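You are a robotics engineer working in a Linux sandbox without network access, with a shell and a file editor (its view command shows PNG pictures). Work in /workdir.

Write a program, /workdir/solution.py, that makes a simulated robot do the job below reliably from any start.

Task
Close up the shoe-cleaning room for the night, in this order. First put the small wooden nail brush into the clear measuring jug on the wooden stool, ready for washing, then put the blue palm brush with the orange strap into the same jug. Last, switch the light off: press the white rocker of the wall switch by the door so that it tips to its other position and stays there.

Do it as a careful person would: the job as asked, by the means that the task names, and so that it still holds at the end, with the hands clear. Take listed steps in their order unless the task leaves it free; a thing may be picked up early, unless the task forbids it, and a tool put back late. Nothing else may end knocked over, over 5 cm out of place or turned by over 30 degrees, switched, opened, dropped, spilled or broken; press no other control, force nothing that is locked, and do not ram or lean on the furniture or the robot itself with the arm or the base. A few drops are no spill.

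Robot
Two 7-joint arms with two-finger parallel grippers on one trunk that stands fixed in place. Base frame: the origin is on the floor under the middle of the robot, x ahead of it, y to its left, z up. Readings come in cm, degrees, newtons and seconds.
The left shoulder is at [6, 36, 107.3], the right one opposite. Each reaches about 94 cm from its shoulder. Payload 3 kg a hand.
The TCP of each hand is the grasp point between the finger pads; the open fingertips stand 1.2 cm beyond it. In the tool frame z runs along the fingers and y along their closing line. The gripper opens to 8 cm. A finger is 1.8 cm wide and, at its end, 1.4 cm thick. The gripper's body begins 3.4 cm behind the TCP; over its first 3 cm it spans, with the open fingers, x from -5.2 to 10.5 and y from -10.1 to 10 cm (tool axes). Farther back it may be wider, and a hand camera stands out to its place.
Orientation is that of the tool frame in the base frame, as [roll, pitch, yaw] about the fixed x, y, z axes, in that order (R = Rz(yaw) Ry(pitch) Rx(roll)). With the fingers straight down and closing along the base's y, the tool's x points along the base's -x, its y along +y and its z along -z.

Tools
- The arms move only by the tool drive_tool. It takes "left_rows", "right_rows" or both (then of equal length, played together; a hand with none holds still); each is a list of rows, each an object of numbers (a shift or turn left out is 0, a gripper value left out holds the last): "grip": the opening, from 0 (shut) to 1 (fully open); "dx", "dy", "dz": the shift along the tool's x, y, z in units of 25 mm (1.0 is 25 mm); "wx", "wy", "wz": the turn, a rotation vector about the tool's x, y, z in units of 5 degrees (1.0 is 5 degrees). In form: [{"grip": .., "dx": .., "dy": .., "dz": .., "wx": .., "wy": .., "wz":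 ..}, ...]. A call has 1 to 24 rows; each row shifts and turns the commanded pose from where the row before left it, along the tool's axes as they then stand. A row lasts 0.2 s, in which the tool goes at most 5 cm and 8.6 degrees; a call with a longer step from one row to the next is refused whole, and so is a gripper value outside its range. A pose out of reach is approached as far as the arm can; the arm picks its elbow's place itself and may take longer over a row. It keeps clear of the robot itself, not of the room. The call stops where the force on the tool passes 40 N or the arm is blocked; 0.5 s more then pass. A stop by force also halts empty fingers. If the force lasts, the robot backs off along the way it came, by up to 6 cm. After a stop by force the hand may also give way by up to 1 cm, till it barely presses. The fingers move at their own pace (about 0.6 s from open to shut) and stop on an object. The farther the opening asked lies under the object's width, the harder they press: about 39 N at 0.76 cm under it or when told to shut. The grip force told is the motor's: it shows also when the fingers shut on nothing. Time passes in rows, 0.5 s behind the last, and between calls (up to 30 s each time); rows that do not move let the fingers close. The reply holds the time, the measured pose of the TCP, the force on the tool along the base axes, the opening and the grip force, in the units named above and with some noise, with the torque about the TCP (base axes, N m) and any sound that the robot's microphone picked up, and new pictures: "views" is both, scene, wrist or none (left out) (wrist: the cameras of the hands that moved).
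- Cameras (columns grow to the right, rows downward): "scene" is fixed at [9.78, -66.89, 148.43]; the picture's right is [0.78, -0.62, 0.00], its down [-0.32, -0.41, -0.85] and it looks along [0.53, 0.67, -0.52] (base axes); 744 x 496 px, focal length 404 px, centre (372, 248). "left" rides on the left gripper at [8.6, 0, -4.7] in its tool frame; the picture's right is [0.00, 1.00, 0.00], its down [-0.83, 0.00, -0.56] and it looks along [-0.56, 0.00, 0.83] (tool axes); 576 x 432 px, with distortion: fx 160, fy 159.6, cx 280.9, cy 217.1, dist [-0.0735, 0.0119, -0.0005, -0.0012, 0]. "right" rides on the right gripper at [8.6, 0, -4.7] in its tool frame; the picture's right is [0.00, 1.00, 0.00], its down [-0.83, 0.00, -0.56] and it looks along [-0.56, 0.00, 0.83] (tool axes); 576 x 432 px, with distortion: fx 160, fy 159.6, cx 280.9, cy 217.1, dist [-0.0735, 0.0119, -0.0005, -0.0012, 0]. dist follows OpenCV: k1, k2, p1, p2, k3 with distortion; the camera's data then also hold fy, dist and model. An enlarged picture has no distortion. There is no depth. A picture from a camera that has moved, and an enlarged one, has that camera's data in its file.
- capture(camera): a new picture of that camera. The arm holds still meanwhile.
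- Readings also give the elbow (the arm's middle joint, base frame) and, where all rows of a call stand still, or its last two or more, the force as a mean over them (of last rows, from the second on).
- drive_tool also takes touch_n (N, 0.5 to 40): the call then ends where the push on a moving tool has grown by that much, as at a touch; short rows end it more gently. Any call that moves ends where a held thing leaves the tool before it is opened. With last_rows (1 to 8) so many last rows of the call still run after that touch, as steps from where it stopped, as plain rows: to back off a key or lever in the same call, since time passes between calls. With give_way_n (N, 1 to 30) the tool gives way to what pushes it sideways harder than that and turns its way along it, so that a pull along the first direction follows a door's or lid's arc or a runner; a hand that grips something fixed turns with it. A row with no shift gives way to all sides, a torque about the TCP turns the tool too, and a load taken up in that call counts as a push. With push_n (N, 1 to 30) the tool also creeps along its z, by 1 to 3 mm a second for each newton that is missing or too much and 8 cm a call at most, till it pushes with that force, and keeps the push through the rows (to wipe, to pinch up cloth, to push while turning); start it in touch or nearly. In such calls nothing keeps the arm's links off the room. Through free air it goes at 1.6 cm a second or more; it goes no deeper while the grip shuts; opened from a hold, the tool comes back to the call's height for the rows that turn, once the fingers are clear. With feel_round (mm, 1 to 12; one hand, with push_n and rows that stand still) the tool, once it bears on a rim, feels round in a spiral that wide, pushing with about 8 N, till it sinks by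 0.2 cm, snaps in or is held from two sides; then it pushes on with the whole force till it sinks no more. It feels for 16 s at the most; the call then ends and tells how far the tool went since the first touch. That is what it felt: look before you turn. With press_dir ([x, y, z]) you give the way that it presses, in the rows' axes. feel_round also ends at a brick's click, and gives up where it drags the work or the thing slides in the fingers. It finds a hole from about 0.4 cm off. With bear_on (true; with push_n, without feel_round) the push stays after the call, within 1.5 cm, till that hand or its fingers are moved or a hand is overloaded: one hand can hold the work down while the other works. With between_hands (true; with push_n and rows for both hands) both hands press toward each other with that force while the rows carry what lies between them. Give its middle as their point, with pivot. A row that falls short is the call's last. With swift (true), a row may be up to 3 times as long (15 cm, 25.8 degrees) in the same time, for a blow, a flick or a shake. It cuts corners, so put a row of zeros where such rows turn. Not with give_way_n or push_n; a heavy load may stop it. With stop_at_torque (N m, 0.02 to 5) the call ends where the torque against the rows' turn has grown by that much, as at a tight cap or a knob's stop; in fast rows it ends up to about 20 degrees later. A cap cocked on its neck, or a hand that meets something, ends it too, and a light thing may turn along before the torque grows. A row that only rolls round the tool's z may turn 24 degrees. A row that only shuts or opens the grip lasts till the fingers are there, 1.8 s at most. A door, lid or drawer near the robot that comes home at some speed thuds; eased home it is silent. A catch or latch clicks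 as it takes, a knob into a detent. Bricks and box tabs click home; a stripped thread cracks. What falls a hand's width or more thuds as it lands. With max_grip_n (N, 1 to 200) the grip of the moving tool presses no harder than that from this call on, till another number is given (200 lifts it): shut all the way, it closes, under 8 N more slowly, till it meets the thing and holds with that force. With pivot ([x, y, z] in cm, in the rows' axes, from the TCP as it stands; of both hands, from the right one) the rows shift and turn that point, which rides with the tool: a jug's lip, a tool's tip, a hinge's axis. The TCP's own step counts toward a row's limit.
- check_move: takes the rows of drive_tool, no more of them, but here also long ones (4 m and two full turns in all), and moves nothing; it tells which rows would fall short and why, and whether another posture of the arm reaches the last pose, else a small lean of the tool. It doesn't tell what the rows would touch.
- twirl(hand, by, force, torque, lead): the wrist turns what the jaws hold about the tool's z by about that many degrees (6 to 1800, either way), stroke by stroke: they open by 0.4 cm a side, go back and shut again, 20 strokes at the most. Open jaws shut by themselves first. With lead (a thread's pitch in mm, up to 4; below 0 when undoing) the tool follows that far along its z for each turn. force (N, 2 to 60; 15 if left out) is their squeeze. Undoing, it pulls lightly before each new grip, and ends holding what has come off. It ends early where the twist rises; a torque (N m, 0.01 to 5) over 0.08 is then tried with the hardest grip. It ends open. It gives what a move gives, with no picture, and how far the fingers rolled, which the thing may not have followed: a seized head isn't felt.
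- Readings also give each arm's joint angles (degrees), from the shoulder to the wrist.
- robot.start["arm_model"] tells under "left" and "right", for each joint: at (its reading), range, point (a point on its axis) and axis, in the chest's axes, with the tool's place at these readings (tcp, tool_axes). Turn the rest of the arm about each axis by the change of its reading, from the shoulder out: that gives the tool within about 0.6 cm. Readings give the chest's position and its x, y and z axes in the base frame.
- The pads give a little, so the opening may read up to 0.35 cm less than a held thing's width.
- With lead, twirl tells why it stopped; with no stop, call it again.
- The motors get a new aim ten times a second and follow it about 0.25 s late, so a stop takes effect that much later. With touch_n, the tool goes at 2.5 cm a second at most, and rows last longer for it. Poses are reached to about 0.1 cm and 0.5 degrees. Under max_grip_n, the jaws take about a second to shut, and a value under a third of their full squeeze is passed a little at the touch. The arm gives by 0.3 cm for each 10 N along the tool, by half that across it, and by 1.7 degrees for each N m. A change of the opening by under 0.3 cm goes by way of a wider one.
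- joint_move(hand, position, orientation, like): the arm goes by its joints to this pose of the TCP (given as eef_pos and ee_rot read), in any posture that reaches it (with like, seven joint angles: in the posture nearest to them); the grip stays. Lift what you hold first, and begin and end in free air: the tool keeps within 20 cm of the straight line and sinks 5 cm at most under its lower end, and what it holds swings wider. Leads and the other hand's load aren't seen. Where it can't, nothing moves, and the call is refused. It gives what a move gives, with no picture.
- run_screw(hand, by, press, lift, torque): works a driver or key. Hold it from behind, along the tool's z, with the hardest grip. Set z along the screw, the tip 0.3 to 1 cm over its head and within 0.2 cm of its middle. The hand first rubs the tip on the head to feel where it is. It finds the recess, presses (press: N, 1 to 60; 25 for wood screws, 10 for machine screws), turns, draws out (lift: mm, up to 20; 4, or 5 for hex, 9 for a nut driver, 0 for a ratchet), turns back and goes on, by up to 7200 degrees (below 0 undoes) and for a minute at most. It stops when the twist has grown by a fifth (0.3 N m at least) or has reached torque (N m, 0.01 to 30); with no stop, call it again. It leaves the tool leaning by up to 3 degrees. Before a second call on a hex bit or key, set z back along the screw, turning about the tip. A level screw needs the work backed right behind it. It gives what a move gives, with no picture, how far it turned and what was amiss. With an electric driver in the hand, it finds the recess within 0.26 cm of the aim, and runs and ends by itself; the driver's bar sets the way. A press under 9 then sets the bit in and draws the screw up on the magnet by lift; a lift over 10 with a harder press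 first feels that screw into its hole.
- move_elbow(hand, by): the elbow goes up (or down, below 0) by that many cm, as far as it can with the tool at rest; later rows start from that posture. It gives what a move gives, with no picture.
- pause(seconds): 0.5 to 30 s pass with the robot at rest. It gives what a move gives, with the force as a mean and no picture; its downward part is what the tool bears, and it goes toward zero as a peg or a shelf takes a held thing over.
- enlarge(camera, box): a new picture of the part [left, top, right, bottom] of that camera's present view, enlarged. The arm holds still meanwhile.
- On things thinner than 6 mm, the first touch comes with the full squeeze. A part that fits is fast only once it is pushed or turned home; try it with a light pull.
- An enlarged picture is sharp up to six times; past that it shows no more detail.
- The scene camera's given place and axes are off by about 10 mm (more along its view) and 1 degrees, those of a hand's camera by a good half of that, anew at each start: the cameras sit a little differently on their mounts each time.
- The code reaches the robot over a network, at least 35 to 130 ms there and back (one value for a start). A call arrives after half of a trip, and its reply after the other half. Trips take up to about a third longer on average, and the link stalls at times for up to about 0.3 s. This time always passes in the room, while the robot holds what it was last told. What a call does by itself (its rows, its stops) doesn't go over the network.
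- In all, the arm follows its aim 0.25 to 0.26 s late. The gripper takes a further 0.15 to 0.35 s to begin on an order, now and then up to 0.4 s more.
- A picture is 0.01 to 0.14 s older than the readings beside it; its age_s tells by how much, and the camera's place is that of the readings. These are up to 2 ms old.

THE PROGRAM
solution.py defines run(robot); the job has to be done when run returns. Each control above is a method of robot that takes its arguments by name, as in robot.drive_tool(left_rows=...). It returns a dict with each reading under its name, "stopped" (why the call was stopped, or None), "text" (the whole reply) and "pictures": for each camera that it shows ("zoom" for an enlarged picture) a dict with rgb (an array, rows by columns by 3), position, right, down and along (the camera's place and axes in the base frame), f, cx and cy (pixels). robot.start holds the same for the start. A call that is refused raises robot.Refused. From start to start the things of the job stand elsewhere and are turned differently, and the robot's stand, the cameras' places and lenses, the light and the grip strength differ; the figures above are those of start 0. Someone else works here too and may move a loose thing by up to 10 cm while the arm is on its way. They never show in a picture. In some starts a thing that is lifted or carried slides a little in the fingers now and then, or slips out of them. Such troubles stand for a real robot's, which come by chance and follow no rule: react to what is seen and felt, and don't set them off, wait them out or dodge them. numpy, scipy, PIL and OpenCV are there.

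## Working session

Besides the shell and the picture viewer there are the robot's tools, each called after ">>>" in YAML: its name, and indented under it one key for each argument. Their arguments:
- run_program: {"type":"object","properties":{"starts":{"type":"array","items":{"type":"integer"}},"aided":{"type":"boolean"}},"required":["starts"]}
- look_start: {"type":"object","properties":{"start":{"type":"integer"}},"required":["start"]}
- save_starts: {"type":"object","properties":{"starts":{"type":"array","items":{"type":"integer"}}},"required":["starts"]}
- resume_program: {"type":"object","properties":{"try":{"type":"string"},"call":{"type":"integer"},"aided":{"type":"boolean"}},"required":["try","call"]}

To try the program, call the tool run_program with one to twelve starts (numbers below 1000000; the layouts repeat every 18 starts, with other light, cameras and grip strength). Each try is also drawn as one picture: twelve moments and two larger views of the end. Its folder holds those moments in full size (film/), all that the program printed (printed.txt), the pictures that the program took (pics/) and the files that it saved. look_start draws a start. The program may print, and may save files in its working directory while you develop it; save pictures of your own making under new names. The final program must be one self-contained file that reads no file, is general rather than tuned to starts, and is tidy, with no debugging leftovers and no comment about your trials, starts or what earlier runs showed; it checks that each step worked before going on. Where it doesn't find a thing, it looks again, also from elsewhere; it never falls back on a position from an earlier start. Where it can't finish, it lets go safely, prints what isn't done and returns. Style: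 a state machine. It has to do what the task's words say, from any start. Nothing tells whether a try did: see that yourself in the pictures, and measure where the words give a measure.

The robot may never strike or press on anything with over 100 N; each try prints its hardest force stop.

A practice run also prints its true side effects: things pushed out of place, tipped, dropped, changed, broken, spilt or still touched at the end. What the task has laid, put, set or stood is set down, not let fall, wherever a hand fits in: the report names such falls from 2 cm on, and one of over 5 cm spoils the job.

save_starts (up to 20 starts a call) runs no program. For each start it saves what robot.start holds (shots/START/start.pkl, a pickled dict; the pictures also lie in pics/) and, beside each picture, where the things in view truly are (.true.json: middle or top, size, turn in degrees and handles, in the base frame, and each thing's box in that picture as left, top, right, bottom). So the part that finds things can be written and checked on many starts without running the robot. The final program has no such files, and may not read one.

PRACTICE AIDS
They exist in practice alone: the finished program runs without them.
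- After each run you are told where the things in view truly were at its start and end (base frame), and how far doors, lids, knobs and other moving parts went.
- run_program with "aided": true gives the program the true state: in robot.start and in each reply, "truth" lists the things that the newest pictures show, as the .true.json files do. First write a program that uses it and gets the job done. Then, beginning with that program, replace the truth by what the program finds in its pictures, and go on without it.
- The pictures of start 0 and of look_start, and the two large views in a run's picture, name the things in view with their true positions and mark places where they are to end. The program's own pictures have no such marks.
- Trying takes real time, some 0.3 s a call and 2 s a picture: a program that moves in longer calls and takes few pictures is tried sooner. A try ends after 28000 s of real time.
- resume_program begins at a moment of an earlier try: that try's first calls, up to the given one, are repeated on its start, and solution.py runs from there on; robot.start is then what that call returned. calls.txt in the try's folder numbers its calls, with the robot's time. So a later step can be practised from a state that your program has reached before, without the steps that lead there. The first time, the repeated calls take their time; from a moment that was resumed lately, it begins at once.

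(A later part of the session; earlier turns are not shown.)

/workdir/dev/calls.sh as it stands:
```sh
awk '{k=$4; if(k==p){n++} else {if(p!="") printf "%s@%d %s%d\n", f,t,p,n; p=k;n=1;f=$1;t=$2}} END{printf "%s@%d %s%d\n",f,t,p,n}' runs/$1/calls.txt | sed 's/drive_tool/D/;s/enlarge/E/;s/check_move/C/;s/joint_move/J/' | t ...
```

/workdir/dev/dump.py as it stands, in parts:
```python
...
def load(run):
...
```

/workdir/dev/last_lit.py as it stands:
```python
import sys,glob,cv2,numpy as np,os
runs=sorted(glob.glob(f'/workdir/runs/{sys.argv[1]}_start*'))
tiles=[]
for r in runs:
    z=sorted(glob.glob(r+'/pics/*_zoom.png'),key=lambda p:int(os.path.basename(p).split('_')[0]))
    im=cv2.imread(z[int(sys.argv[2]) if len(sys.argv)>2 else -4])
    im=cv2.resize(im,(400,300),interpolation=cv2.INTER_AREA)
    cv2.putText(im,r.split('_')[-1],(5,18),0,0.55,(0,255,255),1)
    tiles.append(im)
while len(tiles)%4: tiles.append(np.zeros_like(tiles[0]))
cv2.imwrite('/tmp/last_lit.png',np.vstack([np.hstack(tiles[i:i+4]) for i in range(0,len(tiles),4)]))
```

View /tmp/g.png

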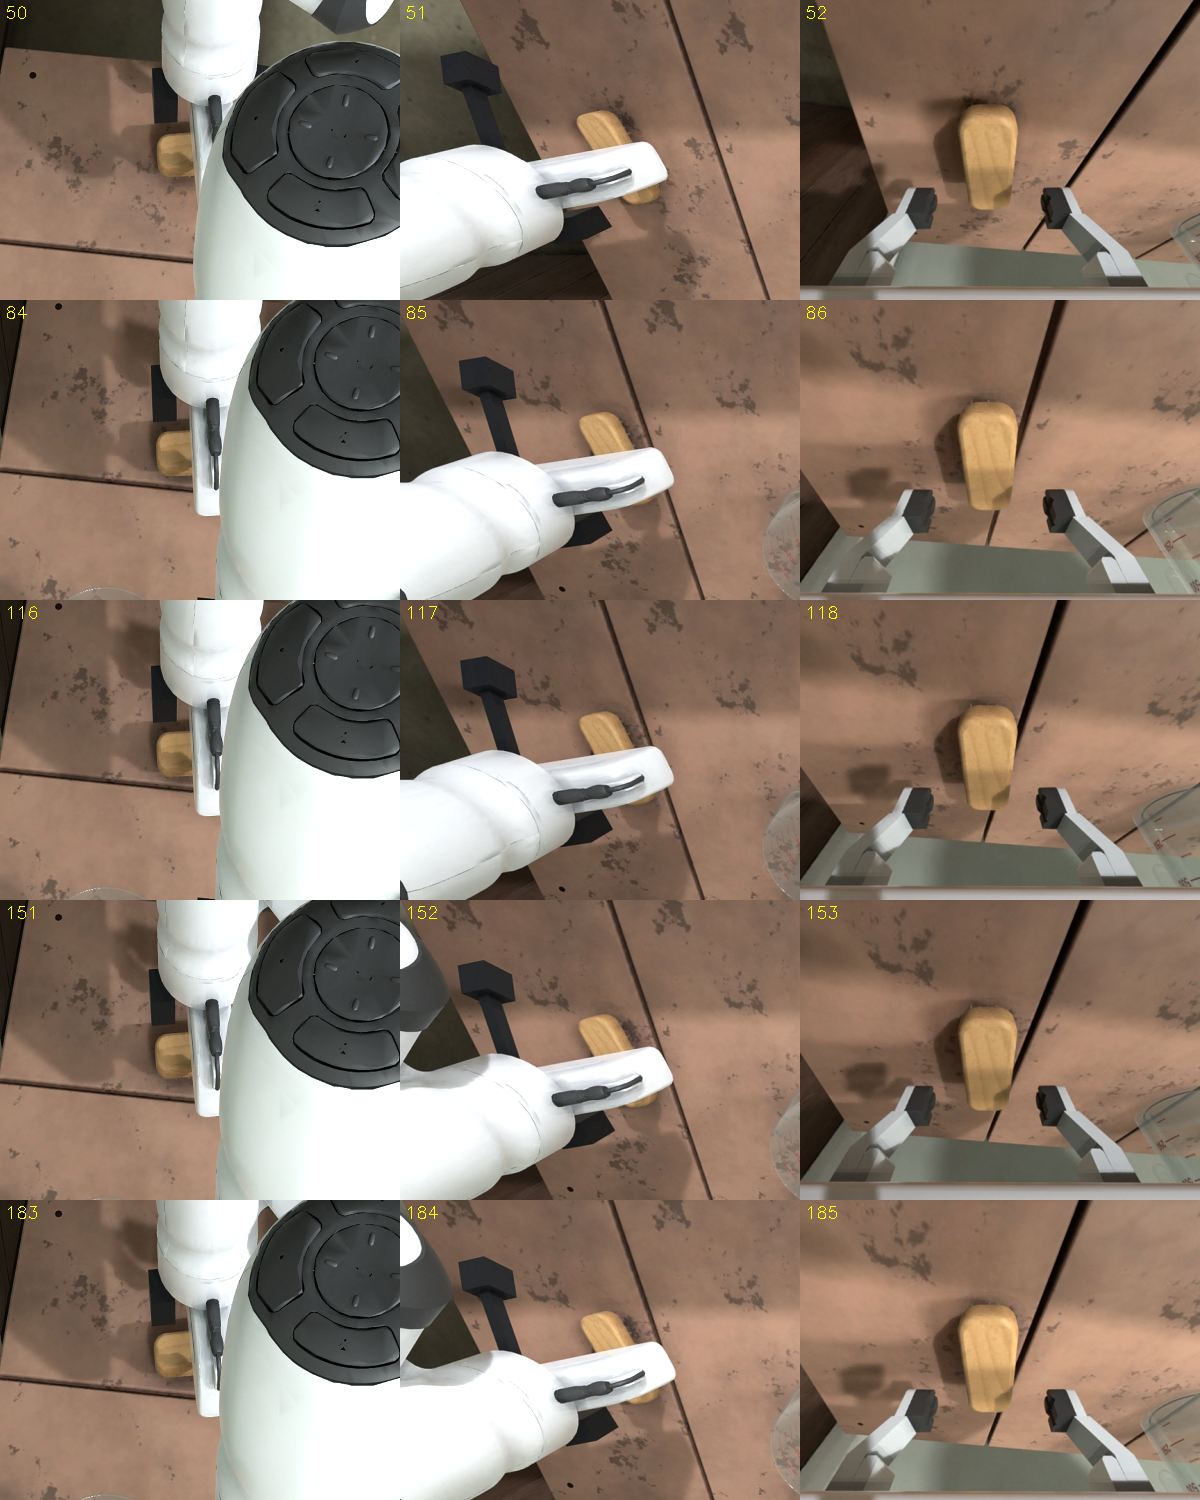

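>>> run_program:
  starts: [3030,3031,3032,3033,3034,3035,3036,3037,3038,3039,3040,3041]

```text
start 3030: the program ran to its end; ended at 151 s after 155 calls; force stops 0; side effects: none; picture: runs/049_start3030/film.png
truly, at the start (base frame, cm): nail brush middle [51.0, -9.4, 51.7], turned -29.0 degrees; measuring jug middle [35.4, 2.9, 57.2], turned 72.0 degrees; blue palm brush middle [60.9, 17.3, 51.4], turned 74.0 degrees; light switch rocker middle [78.6, -15.0, 119.3], turned to 7.0 degrees (shut -7.0, open 7.0)
truly, at the end (base frame, cm): nail brush middle [34.9, 1.5, 52.1], turned -8.0 degrees; measuring jug middle [35.4, 2.9, 57.2], turned 72.0 degrees; blue palm brush middle [35.0, 1.5, 55.2], turned 39.0 degrees; light switch rocker middle [78.6, -15.0, 119.3], turned to -6.9 degrees (shut -7.0, open 7.0)
truly, parts that move: light switch rocker turns from -7 (shut) to 7 (open) degrees: 7 at the start, -6.9 to 7 on the way, -6.9 at the end
Done: both brushes are in the jug and the light is off.

start 3031: the program ran to its end; ended at 244 s after 223 calls; force stops 0; side effects: none; picture: runs/049_start3031/film.png
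truly, at the start (base frame, cm): nail brush middle [72.5, -19.9, 51.7], turned -147.0 degrees; measuring jug middle [74.2, 9.5, 57.2], turned 100.0 degrees; blue palm brush middle [77.5, 30.0, 51.4], turned 113.0 degrees; light switch rocker middle [83.6, -15.0, 119.3], turned to 7.0 degrees (shut -7.0, open 7.0)
truly, at the end (base frame, cm): nail brush middle [74.5, 8.1, 52.1], turned -147.0 degrees; measuring jug middle [74.3, 9.5, 57.2], turned 100.0 degrees; blue palm brush middle [74.3, 7.8, 55.2], turned 145.0 degrees; light switch rocker middle [83.6, -15.0, 119.3], turned to -6.9 degrees (shut -7.0, open 7.0)
truly, parts that move: light switch rocker turns from -7 (shut) to 7 (open) degrees: 7 at the start, -6.9 to 7 on the way, -6.9 at the end
pick_up: the left hand did not get there: stopped in row 4 (left hand): the held thing left the tool; the commanded pose is now the measured one
pick_up: the left hand did not get there: stopped in row 4 (left hand): the held thing left the tool; the commanded pose is now the measured one
Done: both brushes are in the jug and the light is off.

start 3032: the program ran to its end; ended at 192 s after 194 calls; force stops 0; side effects: none; picture: runs/049_start3032/film.png
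truly, at the start (base frame, cm): nail brush middle [53.1, -23.9, 51.7], turned -50.0 degrees; measuring jug middle [63.5, 2.3, 57.2], turned 89.0 degrees; blue palm brush middle [62.2, 24.1, 51.4], turned 115.0 degrees; light switch rocker middle [83.6, -15.0, 119.3], turned to 7.0 degrees (shut -7.0, open 7.0)
truly, at the end (base frame, cm): nail brush middle [63.5, 0.7, 52.1], turned -25.0 degrees; measuring jug middle [63.5, 2.3, 57.2], turned 89.0 degrees; blue palm brush middle [63.4, 0.6, 55.2], turned 88.0 degrees; light switch rocker middle [83.6, -15.0, 119.3], turned to -6.9 degrees (shut -7.0, open 7.0)
truly, parts that move: light switch rocker turns from -7 (shut) to 7 (open) degrees: 7 at the start, -6.9 to 7 on the way, -6.9 at the end
carry: the right hand did not get there: stopped in row 8 (right hand): the held thing left the tool; the commanded pose is now the measured one
Done: both brushes are in the jug and the light is off.

start 3033: the program ran to its end; ended at 202 s after 198 calls; force stops 0; side effects: none; picture: runs/049_start3033/film.png
truly, at the start (base frame, cm): nail brush middle [45.2, -32.8, 51.7], turned -29.0 degrees; measuring jug middle [49.7, 16.1, 57.2], turned 60.0 degrees; blue palm brush middle [34.3, 14.6, 51.4], turned 129.0 degrees; light switch rocker middle [83.6, -20.0, 119.3], turned to 7.0 degrees (shut -7.0, open 7.0)
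truly, at the end (base frame, cm): nail brush middle [46.3, 10.2, 52.1], turned -11.0 degrees; measuring jug middle [47.0, 11.4, 57.2], turned 62.0 degrees; blue palm brush middle [45.9, 10.3, 55.2], turned 99.0 degrees; light switch rocker middle [83.6, -20.0, 119.3], turned to -6.9 degrees (shut -7.0, open 7.0)
truly, parts that move: light switch rocker turns from -7 (shut) to 7 (open) degrees: 7 at the start, -6.9 to 7 on the way, -6.9 at the end
carry: the right hand did not get there: stopped in row 23 (right hand): the held thing left the tool; the commanded pose is now the measured one
Done: both brushes are in the jug and the light is off.

start 3034: the program ran to its end; ended at 169 s after 169 calls; force stops 0; side effects: none; picture: runs/049_start3034/film.png
truly, at the start (base frame, cm): nail brush middle [61.0, -10.2, 51.7], turned -92.0 degrees; measuring jug middle [49.0, 21.3, 57.2], turned 163.0 degrees; blue palm brush middle [44.3, 6.4, 51.4], turned 25.0 degrees; light switch rocker middle [83.6, -15.0, 119.3], turned to 7.0 degrees (shut -7.0, open 7.0)
truly, at the end (base frame, cm): nail brush middle [50.6, 20.9, 52.1], turned -68.0 degrees; measuring jug middle [49.0, 21.3, 57.2], turned 163.0 degrees; blue palm brush middle [50.2, 20.9, 55.2], turned 49.0 degrees; light switch rocker middle [83.6, -15.0, 119.3], turned to -6.9 degrees (shut -7.0, open 7.0)
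truly, parts that move: light switch rocker turns from -7 (shut) to 7 (open) degrees: 7 at the start, -6.9 to 7 on the way, -6.9 at the end
Done: both brushes are in the jug and the light is off.

start 3035: the program ran to its end; ended at 203 s after 210 calls; force stops 0; side effects: none; picture: runs/049_start3035/film.png
truly, at the start (base frame, cm): nail brush middle [45.6, -20.4, 51.7], turned -62.0 degrees; measuring jug middle [46.9, 2.7, 57.2], turned 118.0 degrees; blue palm brush middle [29.8, 12.1, 51.4], turned -115.0 degrees; light switch rocker middle [83.6, -10.0, 119.3], turned to 7.0 degrees (shut -7.0, open 7.0)
truly, at the end (base frame, cm): nail brush middle [47.5, 0.9, 52.1], turned -50.0 degrees; measuring jug middle [47.1, 2.5, 57.2], turned 119.0 degrees; blue palm brush middle [48.0, 1.2, 55.2], turned -125.0 degrees; light switch rocker middle [83.6, -10.0, 119.3], turned to -6.9 degrees (shut -7.0, open 7.0)
truly, parts that move: light switch rocker turns from -7 (shut) to 7 (open) degrees: 7 at the start, -6.9 to 7 on the way, -6.9 at the end
carry: the right hand did not get there: stopped in row 12 (right hand): the held thing left the tool; the commanded pose is now the measured one
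Done: both brushes are in the jug and the light is off.

start 3036: the program ran to its end; ended at 154 s after 154 calls; force stops 0; side effects: none; picture: runs/049_start3036/film.png
truly, at the start (base frame, cm): nail brush middle [28.1, -11.1, 51.7], turned -90.0 degrees; measuring jug middle [45.2, 9.2, 57.2], turned -1.0 degrees; blue palm brush middle [26.9, 19.5, 51.4], turned -41.0 degrees; light switch rocker middle [73.6, -20.0, 119.3], turned to 7.0 degrees (shut -7.0, open 7.0)
truly, at the end (base frame, cm): nail brush middle [44.2, 8.6, 52.2], turned -36.0 degrees; measuring jug middle [45.9, 9.0, 57.2], turned -2.0 degrees; blue palm brush middle [45.2, 8.5, 55.5], turned -37.0 degrees; light switch rocker middle [73.6, -20.0, 119.3], turned to -6.9 degrees (shut -7.0, open 7.0)
truly, parts that move: light switch rocker turns from -7 (shut) to 7 (open) degrees: 7 at the start, -6.9 to 7 on the way, -6.9 at the end
Done: both brushes are in the jug and the light is off.

start 3037: the program ran to its end; ended at 210 s after 221 calls; force stops 0; side effects: none; picture: runs/049_start3037/film.png
truly, at the start (base frame, cm): nail brush middle [38.3, -28.3, 51.7], turned 174.0 degrees; measuring jug middle [42.6, 2.0, 57.2], turned 78.0 degrees; blue palm brush middle [61.9, 9.8, 51.4], turned -12.0 degrees; light switch rocker middle [73.6, -20.0, 119.3], turned to 7.0 degrees (shut -7.0, open 7.0)
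truly, at the end (base frame, cm): nail brush middle [42.3, 1.1, 53.0], turned -145.0 degrees; measuring jug middle [42.7, 2.3, 57.2], turned 79.0 degrees; blue palm brush middle [41.5, 0.7, 56.2], turned -37.0 degrees; light switch rocker middle [73.6, -20.0, 119.3], turned to -6.9 degrees (shut -7.0, open 7.0)
truly, parts that move: light switch rocker turns from -7 (shut) to 7 (open) degrees: 7 at the start, -6.9 to 7 on the way, -6.9 at the end
carry: the right hand did not get there: stopped in row 9 (right hand): the held thing left the tool; the commanded pose is now the measured one
carry: the right hand did not get there: stopped in row 8 (right hand): the held thing left the tool; the commanded pose is now the measured one
Done: both brushes are in the jug and the light is off.

start 3038: the program ran to its end; ended at 164 s after 157 calls; force stops 0; side effects: none; picture: runs/049_start3038/film.png
truly, at the start (base frame, cm): nail brush middle [52.5, -21.7, 51.7], turned -89.0 degrees; measuring jug middle [56.9, 10.5, 57.2], turned -83.0 degrees; blue palm brush middle [45.0, 11.7, 51.4], turned -100.0 degrees; light switch rocker middle [73.6, -15.0, 119.3], turned to 7.0 degrees (shut -7.0, open 7.0)
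truly, at the end (base frame, cm): nail brush middle [56.7, 11.9, 52.1], turned -62.0 degrees; measuring jug middle [56.9, 10.4, 57.2], turned -83.0 degrees; blue palm brush middle [56.1, 11.3, 55.2], turned -108.0 degrees; light switch rocker middle [73.6, -15.0, 119.3], turned to -6.9 degrees (shut -7.0, open 7.0)
truly, parts that move: light switch rocker turns from -7 (shut) to 7 (open) degrees: 7 at the start, -6.9 to 7 on the way, -6.9 at the end
Done: both brushes are in the jug and the light is off.

start 3039: the program ran to its end; ended at 171 s after 159 calls; force stops 0; side effects: none; picture: runs/049_start3039/film.png
truly, at the start (base frame, cm): nail brush middle [47.2, -16.7, 51.7], turned -60.0 degrees; measuring jug middle [50.3, 18.8, 57.2], turned 147.0 degrees; blue palm brush middle [31.2, 15.8, 51.4], turned 71.0 degrees; light switch rocker middle [83.6, -15.0, 119.3], turned to 7.0 degrees (shut -7.0, open 7.0)
truly, at the end (base frame, cm): nail brush middle [51.3, 17.8, 52.1], turned -40.0 degrees; measuring jug middle [50.3, 18.8, 57.2], turned 147.0 degrees; blue palm brush middle [51.8, 18.1, 55.2], turned 59.0 degrees; light switch rocker middle [83.6, -15.0, 119.3], turned to -6.9 degrees (shut -7.0, open 7.0)
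truly, parts that move: light switch rocker turns from -7 (shut) to 7 (open) degrees: 7 at the start, -6.9 to 7 on the way, -6.9 at the end
Done: both brushes are in the jug and the light is off.

start 3040: the program ran to its end; ended at 156 s after 159 calls; force stops 0; side effects: none; picture: runs/049_start3040/film.png
truly, at the start (base frame, cm): nail brush middle [53.0, -17.5, 51.7], turned -89.0 degrees; measuring jug middle [69.7, 3.7, 57.2], turned -96.0 degrees; blue palm brush middle [43.1, 10.1, 51.4], turned 129.0 degrees; light switch rocker middle [83.6, -15.0, 119.3], turned to 7.0 degrees (shut -7.0, open 7.0)
truly, at the end (base frame, cm): nail brush middle [69.8, 5.1, 52.1], turned -69.0 degrees; measuring jug middle [69.8, 3.7, 57.2], turned -96.0 degrees; blue palm brush middle [70.0, 5.0, 55.2], turned 139.0 degrees; light switch rocker middle [83.6, -15.0, 119.3], turned to -6.9 degrees (shut -7.0, open 7.0)
truly, parts that move: light switch rocker turns from -7 (shut) to 7 (open) degrees: 7 at the start, -6.9 to 7 on the way, -6.9 at the end
Done: both brushes are in the jug and the light is off.

start 3041: the program ran to its end; ended at 143 s after 153 calls; force stops 0; side effects: none; picture: runs/049_start3041/film.png
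truly, at the start (base frame, cm): nail brush middle [39.4, -22.3, 51.7], turned 86.0 degrees; measuring jug middle [52.1, -0.2, 57.2], turned 8.0 degrees; blue palm brush middle [44.2, 11.1, 51.4], turned -13.0 degrees; light switch rocker middle [78.6, -20.0, 119.3], turned to 7.0 degrees (shut -7.0, open 7.0)
truly, at the end (base frame, cm): nail brush middle [50.8, -0.4, 52.6], turned 96.0 degrees; measuring jug middle [52.0, -0.2, 57.2], turned 8.0 degrees; blue palm brush middle [49.3, -0.9, 55.4], turned -21.0 degrees; light switch rocker middle [78.6, -20.0, 119.3], turned to -6.9 degrees (shut -7.0, open 7.0)
truly, parts that move: light switch rocker turns from -7 (shut) to 7 (open) degrees: 7 at the start, -6.9 to 7 on the way, -6.9 at the end
Done: both brushes are in the jug and the light is off.
```

```bash
cd /workdir && bash dev/calls.sh 049_start3033; python dev/last_lit.py 049 -2; python - <<'EOF'
import glob,cv2,numpy as np,os,json
r='/workdir/runs/049_start3033'
calls=[l.split() for l in open(r+'/calls.txt')]
enl=[(int(c[0]),float(c[1])) for c in calls if c[3]=='enlarge']
z=sorted(glob.glob(r+'/pics/*_zoom.png'),key=lambda p:int(os.path.basename(p).split('_')[0]))
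print(json.load(open(z[0][:-4]+'.json')).keys())
scene=json.load(open(r+'/pics/000_scene.json'))
tiles=[]
for (c,t),p in zip(enl,z):
    j=json.load(open(p[:-4]+'.json'))
    pos=j.get('position')
    print(c,t,np.round(pos).astype(int) if pos is not None else None,end=' | ')
    if c>95: break
EOF
```

```text
1@0 E5;6@2 D2;8@5 E1;9@8 D1;10@8 E1;11@11 D3;14@16 E1;15@20 D1;16@20 E1;17@23 D2;19@27 E1;20@29 D1;21@29 E1;22@31 D1;23@31 E1;24@33 D1;25@33 E1;26@38 D1;27@38 E9;36@40 C2;38@44 D2;40@46 E6;46@54 D1;47
@54 E5;52@58 D3;55@61 C1;56@66 D4;60@73 E9;69@75 C2;71@80 D3;74@84 E6;80@91 D1;81@91 E6;87@96 D3;90@99 C1;91@104 D1;92@104 E6;98@105 C1;99@106 D1;100@106 E6;106@108 D3;109@116 E3;112@119 D4;116@123 E3
;119@129 D2;121@131 E9;130@133 C2;132@138 D3;135@140 E6;141@148 D1;142@148 E6;148@152 D3;151@155 C1;152@159 D1;153@159 E6;159@161 D2;161@165 E3;164@168 D4;168@171 E3;171@176 D1;172@176 E9;181@179 D17;
198@201 capture1;
dict_keys(['position', 'right', 'down', 'along', 'f', 'cx', 'cy', 'age_s'])
1 0.1 [ 39  10 140] | 2 0.1 [ 48 -31 136] | 3 0.2 [ 48 -31 136] | 4 0.3 [ 39  10 140] | 5 0.4 [ 60  70 163] | 8 5.1 [44  9 93] | 10 8.8 [46 -8 95] | 14 16.6 [ 45 -25  93] | 16 20.3 [46 -8 95] | 19 27.7 [ 41 -32 127] | 21 29.5 [ 40 -12 115] | 23 31.6 [ 58  -7 122] | 25 33.9 [ 58 -33 122] | 27 38.4 [ 60  70 163] | 28 38.5 [ 33  30 116] | 29 38.6 [ 33 -30 117] | 30 39.1 [ 60  70 163] | 31 39.2 [ 34  30 116] | 32 39.2 [ 33 -30 117] | 33 39.5 [ 60  70 163] | 34 39.5 [ 34  30 116] | 35 39.6 [ 33 -30 117] | 40 46.9 [ 60  70 163] | 41 47.0 [ 33  30 117] | 42 47.0 [ 38 -29  73] | 43 47.8 [ 60  70 163] | 44 47.8 [ 34  30 117] | 45 47.9 [ 38 -29  73] | 47 54.6 [ 60  70 163] | 48 54.6 [ 33  30 117] | 49 55.1 [ 60  70 163] | 50 55.2 [ 34  30 117] | 51 55.3 [ 38 -29  60] | 60 73.0 [ 60  70 163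] | 61 73.0 [ 33  30 117] | 62 73.1 [ 33 -30 117] | 63 73.8 [ 60  70 163] | 64 73.8 [ 33  30 117] | 65 73.9 [ 33 -30 117] | 66 74.1 [ 60  70 163] | 67 74.2 [ 33  30 117] | 68 74.3 [ 33 -30 117] | 74 84.2 [ 60  70 163] | 75 84.3 [ 33  30 117] | 76 84.3 [60 -4 69] | 77 85.0 [ 60  70 163] | 78 85.0 [ 33  30 117] | 79 85.1 [60 -4 69] | 81 91.8 [ 60  70 163] | 82 91.9 [ 33  30 117] | 83 92.0 [60 -4 56] | 84 92.5 [ 60  70 163] | 85 92.6 [ 33  30 117] | 86 92.7 [60 -4 56] | 92 104.3 [ 60  70 163] | 93 104.3 [ 33  30 117] | 94 104.4 [55  8 80] | 95 105.0 [ 60  70 163] | 96 105.1 [ 33  30 117] | 
```

View /tmp/last_lit.png

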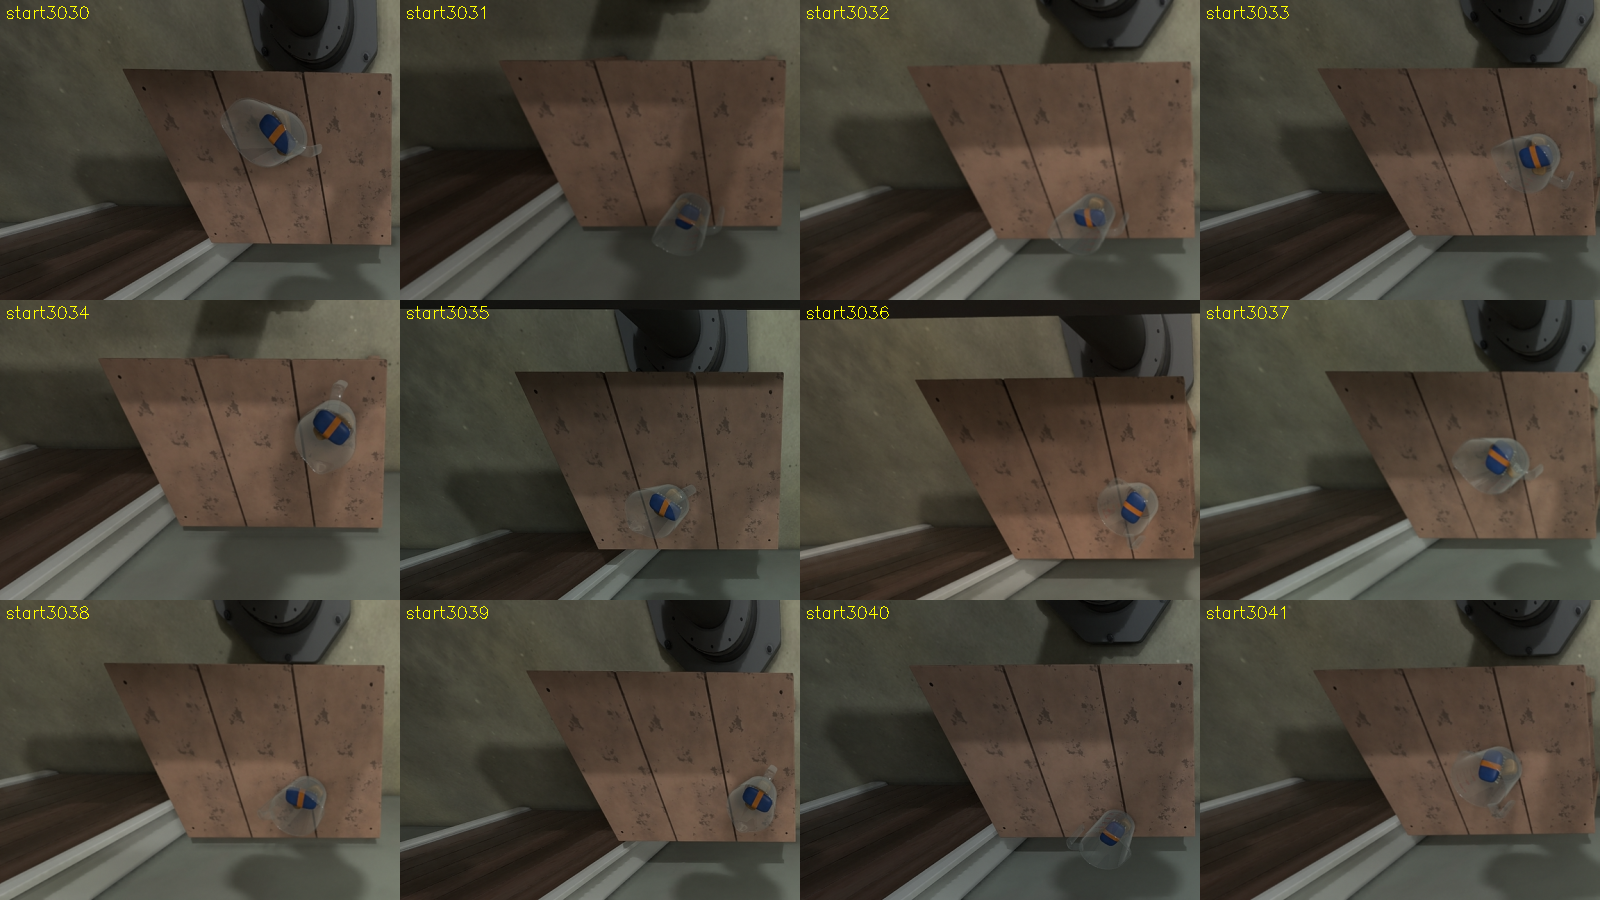

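```bash
cd /workdir && python - <<'EOF'
import glob,cv2,numpy as np,os,json
r='/workdir/runs/049_start3033'
calls=[l.split() for l in open(r+'/calls.txt')]
enl=[(int(c[0]),float(c[1])) for c in calls if c[3]=='enlarge']
z=sorted(glob.glob(r+'/pics/*_zoom.png'),key=lambda p:int(os.path.basename(p).split('_')[0]))
m={c:(t,p) for (c,t),p in zip(enl,z)}
tiles=[]
for c in (28,41,48,61,75,82,93,101):
    t,p=m[c]; j=json.load(open(p[:-4]+'.json')); im=cv2.imread(p)
    # resample onto the stool plane
    xs,ys=np.meshgrid(np.linspace(70,25,360),np.linspace(35,-10,360),indexing='ij')
    P=np.stack([xs,ys,np.full_like(xs,49.2)],-1)-np.array(j['position'])
    d=P@np.array(j['along']); u=j['cx']+j['f']*(P@np.array(j['right']))/d; v=j['cy']+j['f']*(P@np.array(j['down']))/d
    w=cv2.remap(im,u.astype(np.float32),v.astype(np.float32),cv2.INTER_LINEAR)
    w=np.clip(w*1.7,0,255).astype(np.uint8)
    for (x,y),col in (((49.7,16.1),(0,255,0)),((47.0,11.4),(0,0,255))):
        cv2.drawMarker(w,(int((35-y)*8),int((70-x)*8)),col,cv2.MARKER_CROSS,10)
    cv2.putText(w,f'call {c}  {t}s',(5,18),0,0.55,(0,255,255),1); tiles.append(w)
cv2.imwrite('/tmp/g.png',np.vstack([np.hstack(tiles[:4]),np.hstack(tiles[4:])]))
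EOF
```

```text
(no output)
```

View /tmp/g.png

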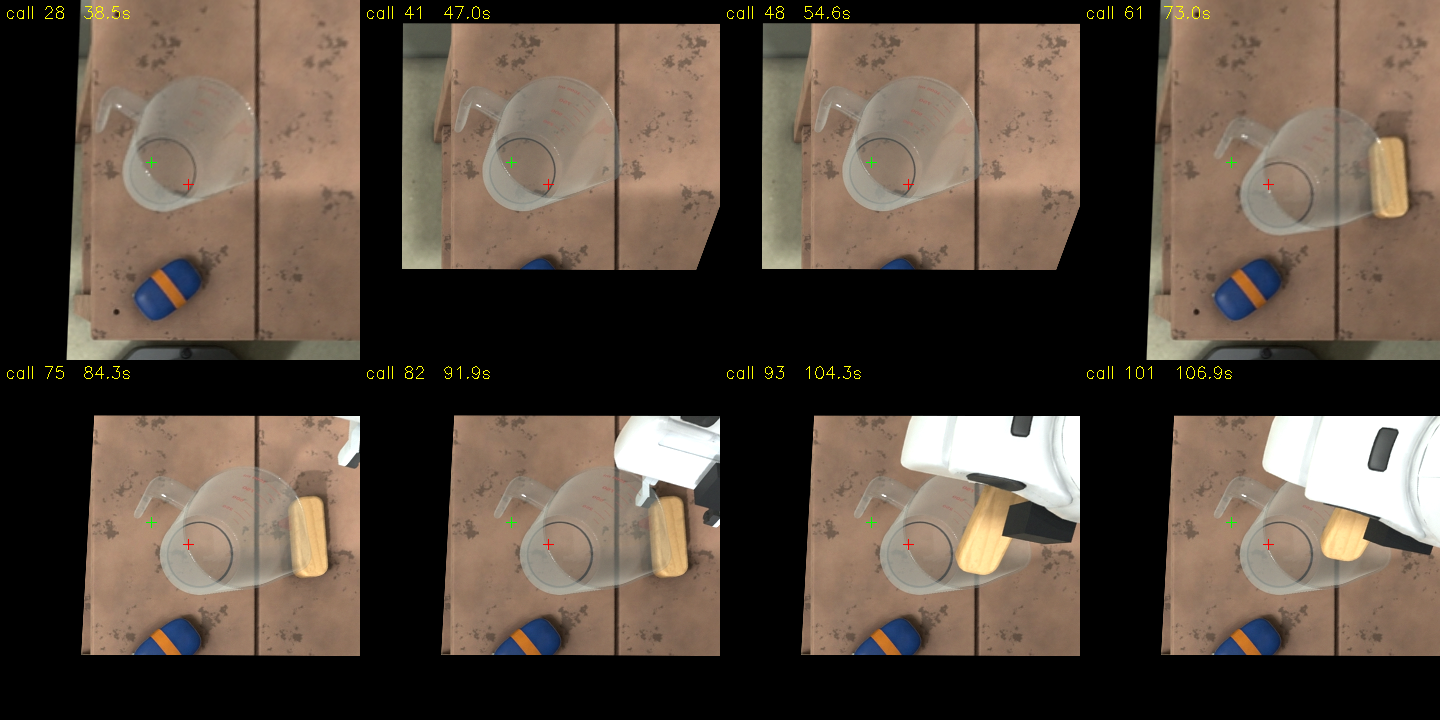

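```bash
cd /workdir && cat > solution.py <<'EOF'
def run(robot):
    r = robot.start
    print('hand', r['right_eef_pos'], 'force', r['right_wrist_force'], r.get('stopped'))
EOF
sed -n 52,60p runs/049_start3033/calls.txt
```

```text
52 58.5 s drive_tool
53 59.7 s drive_tool
54 61.0 s drive_tool
55 61.2 s check_move
56 66.2 s drive_tool
57 67.0 s drive_tool
58 68.5 s drive_tool
59 72.9 s drive_tool
60 73.0 s enlarge
```

>>> resume_program:
  try: "049_start3033"
  call: 54

```text
start 3033: the program ran to its end; ended at 61 s after 0 calls; force stops 0; side effects: nail brush is still touched; picture: runs/050_start3033/film.png
truly, at the start (base frame, cm): nail brush middle [45.2, -32.8, 51.7], turned -29.0 degrees; measuring jug middle [49.7, 16.1, 57.2], turned 60.0 degrees; blue palm brush middle [34.3, 14.6, 51.4], turned 129.0 degrees; light switch rocker middle [83.6, -20.0, 119.3], turned to 7.0 degrees (shut -7.0, open 7.0)
truly, at the end (base frame, cm): nail brush middle [45.2, -32.8, 54.6], turned -29.0 degrees; measuring jug middle [49.7, 16.1, 57.2], turned 60.0 degrees; blue palm brush middle [34.3, 14.6, 51.4], turned 129.0 degrees; light switch rocker middle [83.6, -20.0, 119.3], turned to 7.0 degrees (shut -7.0, open 7.0); brown wooden stool middle [50.0, -7.2, 25.0], turned 90.0 degrees
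truly, parts that move: light switch rocker turns from -7 (shut) to 7 (open) degrees: 7 at the start, 7 to 7 on the way, 7 at the end
hand [45.38, -32.85, 55.2] force [-0.3, -0.3, -0.7] None
```

>>> resume_program:
  try: "049_start3033"
  call: 56

```text
start 3033: the program ran to its end; ended at 67 s after 0 calls; force stops 0; side effects: nail brush is still touched; picture: runs/051_start3033/film.png
truly, at the start (base frame, cm): nail brush middle [45.2, -32.8, 51.7], turned -29.0 degrees; measuring jug middle [49.7, 16.1, 57.2], turned 60.0 degrees; blue palm brush middle [34.3, 14.6, 51.4], turned 129.0 degrees; light switch rocker middle [83.6, -20.0, 119.3], turned to 7.0 degrees (shut -7.0, open 7.0)
truly, at the end (base frame, cm): nail brush middle [48.8, 14.6, 68.9], turned 20.0 degrees; measuring jug middle [49.7, 16.1, 57.2], turned 60.0 degrees; blue palm brush middle [34.3, 14.6, 51.4], turned 129.0 degrees; light switch rocker middle [83.6, -20.0, 119.3], turned to 7.0 degrees (shut -7.0, open 7.0); brown wooden stool middle [50.0, -7.2, 25.0], turned 90.0 degrees
truly, parts that move: light switch rocker turns from -7 (shut) to 7 (open) degrees: 7 at the start, 7 to 7 on the way, 7 at the end
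hand [48.94, 14.62, 69.51] force [-0.6, -0.3, -0.5] None
```

```bash
cd /workdir && cp dev/solution_final_v8.py solution.py && md5sum solution.py runs/048_start30*/solution.py runs/049_start30*/solution.py | awk '{print $1}' | sort | uniq -c; grep -cE "DEBUG|LOG|LAST|VERBOSE|truth|open\(|pickle" solution.py; grep -lE "left the tool|not in the fingers" runs/04[89]_start*/printed.txt | wc -l; cat runs/04[89]_start*/printed.txt | grep -cE "left the tool|not in the fingers"; cat runs/04[89]_start*/printed.txt | cut -c1-20 | sort | uniq -c
```

```text
     25 6241af9aa7c6f3ea035e779a32885c60
0
7
12
     24 Done: both brushes a
      8 carry: the right han
      2 pick_up: the left ha
      1 pick_up: the nail br
      1 pick_up: the right h
```

```bash
cd /workdir && cat > solution.py <<'EOF'
def run(robot):
    r = robot.start
    print('hand', r['right_eef_pos'], r['right_ee_rot'], 'width', r['right_width'], 'grip', r['right_grip_force'], 'force', r['right_wrist_force'], r.get('stopped'), r.get('heard'))
    for cam in ('right', 'left'):
        r = robot.capture(camera=cam)
    for t in r.get('truth') or []:
        if 'brush' in t['name'] or 'jug' in t['name']: print(t['name'], t['centre'], t.get('yaw'), t.get('tilt'))
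EOF
```

```text
(no output)
```

>>> resume_program:
  try: "049_start3033"
  call: 56
  aided: true

```text
start 3033: the program ran to its end; ended at 67 s after 2 calls; force stops 0; side effects: nail brush is still touched; picture: runs/052_start3033/film.png
truly, at the start (base frame, cm): nail brush middle [45.2, -32.8, 51.7], turned -29.0 degrees; measuring jug middle [49.7, 16.1, 57.2], turned 60.0 degrees; blue palm brush middle [34.3, 14.6, 51.4], turned 129.0 degrees; light switch rocker middle [83.6, -20.0, 119.3], turned to 7.0 degrees (shut -7.0, open 7.0)
truly, at the end (base frame, cm): nail brush middle [48.8, 14.6, 68.9], turned 20.0 degrees; measuring jug middle [49.7, 16.1, 57.2], turned 60.0 degrees; blue palm brush middle [34.3, 14.6, 51.4], turned 129.0 degrees; light switch rocker middle [83.6, -20.0, 119.3], turned to 7.0 degrees (shut -7.0, open 7.0); brown wooden stool middle [50.0, -7.2, 25.0], turned 90.0 degrees
truly, parts that move: light switch rocker turns from -7 (shut) to 7 (open) degrees: 7 at the start, 7 to 7 on the way, 7 at the end
hand [48.94, 14.62, 69.49] [179.8, -0.3, -160.3] width 3.53 grip 40.8 force [-0.6, -0.3, -0.5] None None
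nail brush [48.8, 14.6, 68.9] 20.0 1
measuring jug [49.7, 16.1, 57.2] 60.0 0
blue palm brush [34.3, 14.6, 51.4] 129.0 0
```

>>> resume_program:
  try: "049_start3033"
  call: 57
  aided: true

```text
start 3033: the program ran to its end; ended at 68 s after 2 calls; force stops 0; side effects: nail brush is still touched; picture: runs/053_start3033/film.png
truly, at the start (base frame, cm): nail brush middle [45.2, -32.8, 51.7], turned -29.0 degrees; measuring jug middle [49.7, 16.1, 57.2], turned 60.0 degrees; blue palm brush middle [34.3, 14.6, 51.4], turned 129.0 degrees; light switch rocker middle [83.6, -20.0, 119.3], turned to 7.0 degrees (shut -7.0, open 7.0)
truly, at the end (base frame, cm): nail brush middle [48.8, 14.6, 69.0], turned 20.0 degrees; measuring jug middle [49.7, 16.1, 57.2], turned 60.0 degrees; blue palm brush middle [34.3, 14.6, 51.4], turned 129.0 degrees; light switch rocker middle [83.6, -20.0, 119.3], turned to 7.0 degrees (shut -7.0, open 7.0); brown wooden stool middle [50.0, -7.2, 25.0], turned 90.0 degrees
truly, parts that move: light switch rocker turns from -7 (shut) to 7 (open) degrees: 7 at the start, 7 to 7 on the way, 7 at the end
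hand [48.95, 14.62, 69.51] [179.8, -0.2, -160.3] width 3.53 grip 41.0 force [-0.3, -0.5, -0.9] None None
nail brush [48.8, 14.6, 69.0] 20.0 1
measuring jug [49.7, 16.1, 57.2] 60.0 0
blue palm brush [34.3, 14.6, 51.4] 129.0 0
```

>>> resume_program:
  try: "049_start3033"
  call: 58
  aided: true

```text
start 3033: the program ran to its end; ended at 69 s after 2 calls; force stops 0; side effects: nail brush is still touched; picture: runs/054_start3033/film.png
truly, at the start (base frame, cm): nail brush middle [45.2, -32.8, 51.7], turned -29.0 degrees; measuring jug middle [49.7, 16.1, 57.2], turned 60.0 degrees; blue palm brush middle [34.3, 14.6, 51.4], turned 129.0 degrees; light switch rocker middle [83.6, -20.0, 119.3], turned to 7.0 degrees (shut -7.0, open 7.0)
truly, at the end (base frame, cm): nail brush middle [48.8, 14.6, 68.9], turned 20.0 degrees; measuring jug middle [49.7, 16.1, 57.2], turned 60.0 degrees; blue palm brush middle [34.3, 14.6, 51.4], turned 129.0 degrees; light switch rocker middle [83.6, -20.0, 119.3], turned to 7.0 degrees (shut -7.0, open 7.0); brown wooden stool middle [50.0, -7.2, 25.0], turned 90.0 degrees
truly, parts that move: light switch rocker turns from -7 (shut) to 7 (open) degrees: 7 at the start, 7 to 7 on the way, 7 at the end
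hand [48.95, 14.62, 69.51] [179.8, -0.2, -160.3] width 3.53 grip 41.0 force [-0.3, -0.5, -0.9] None None
nail brush [48.8, 14.6, 68.9] 20.0 1
measuring jug [49.7, 16.1, 57.2] 60.0 0
blue palm brush [34.3, 14.6, 51.4] 129.0 0
```

>>> resume_program:
  try: "049_start3033"
  call: 59
  aided: true

```text
start 3033: the program ran to its end; ended at 73 s after 2 calls; force stops 0; side effects: nail brush is still touched; picture: runs/055_start3033/film.png
truly, at the start (base frame, cm): nail brush middle [45.2, -32.8, 51.7], turned -29.0 degrees; measuring jug middle [49.7, 16.1, 57.2], turned 60.0 degrees; blue palm brush middle [34.3, 14.6, 51.4], turned 129.0 degrees; light switch rocker middle [83.6, -20.0, 119.3], turned to 7.0 degrees (shut -7.0, open 7.0)
truly, at the end (base frame, cm): nail brush middle [46.3, -24.0, 111.4], turned 7.0 degrees; measuring jug middle [49.7, 16.1, 57.2], turned 60.0 degrees; blue palm brush middle [34.3, 14.6, 51.4], turned 129.0 degrees; light switch rocker middle [83.6, -20.0, 119.3], turned to 7.0 degrees (shut -7.0, open 7.0)
truly, parts that move: light switch rocker turns from -7 (shut) to 7 (open) degrees: 7 at the start, 7 to 7 on the way, 7 at the end
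hand [46.52, -23.93, 112.0] [179.7, 0.2, -173.4] width 3.53 grip 40.8 force [-0.3, -0.2, -0.6] None None
nail brush [46.3, -24.0, 111.4] 7.0 1
measuring jug [49.7, 16.1, 57.2] 60.0 0
blue palm brush [34.3, 14.6, 51.4] 129.0 0
```

```bash
cd /workdir && cp dev/solution_final_v8.py solution.py
```

```text
(no output)
```

```bash
cd /workdir && md5sum solution.py runs/04[89]_start30*/solution.py | awk '{print $1}' | sort | uniq -c; python -c "import solution; print(callable(solution.run))"; grep -cE "DEBUG|LOG|LAST|VERBOSE|truth|open\(|pickle" solution.py; rm -rf __pycache__
```

```text
     25 6241af9aa7c6f3ea035e779a32885c60
True
0
```

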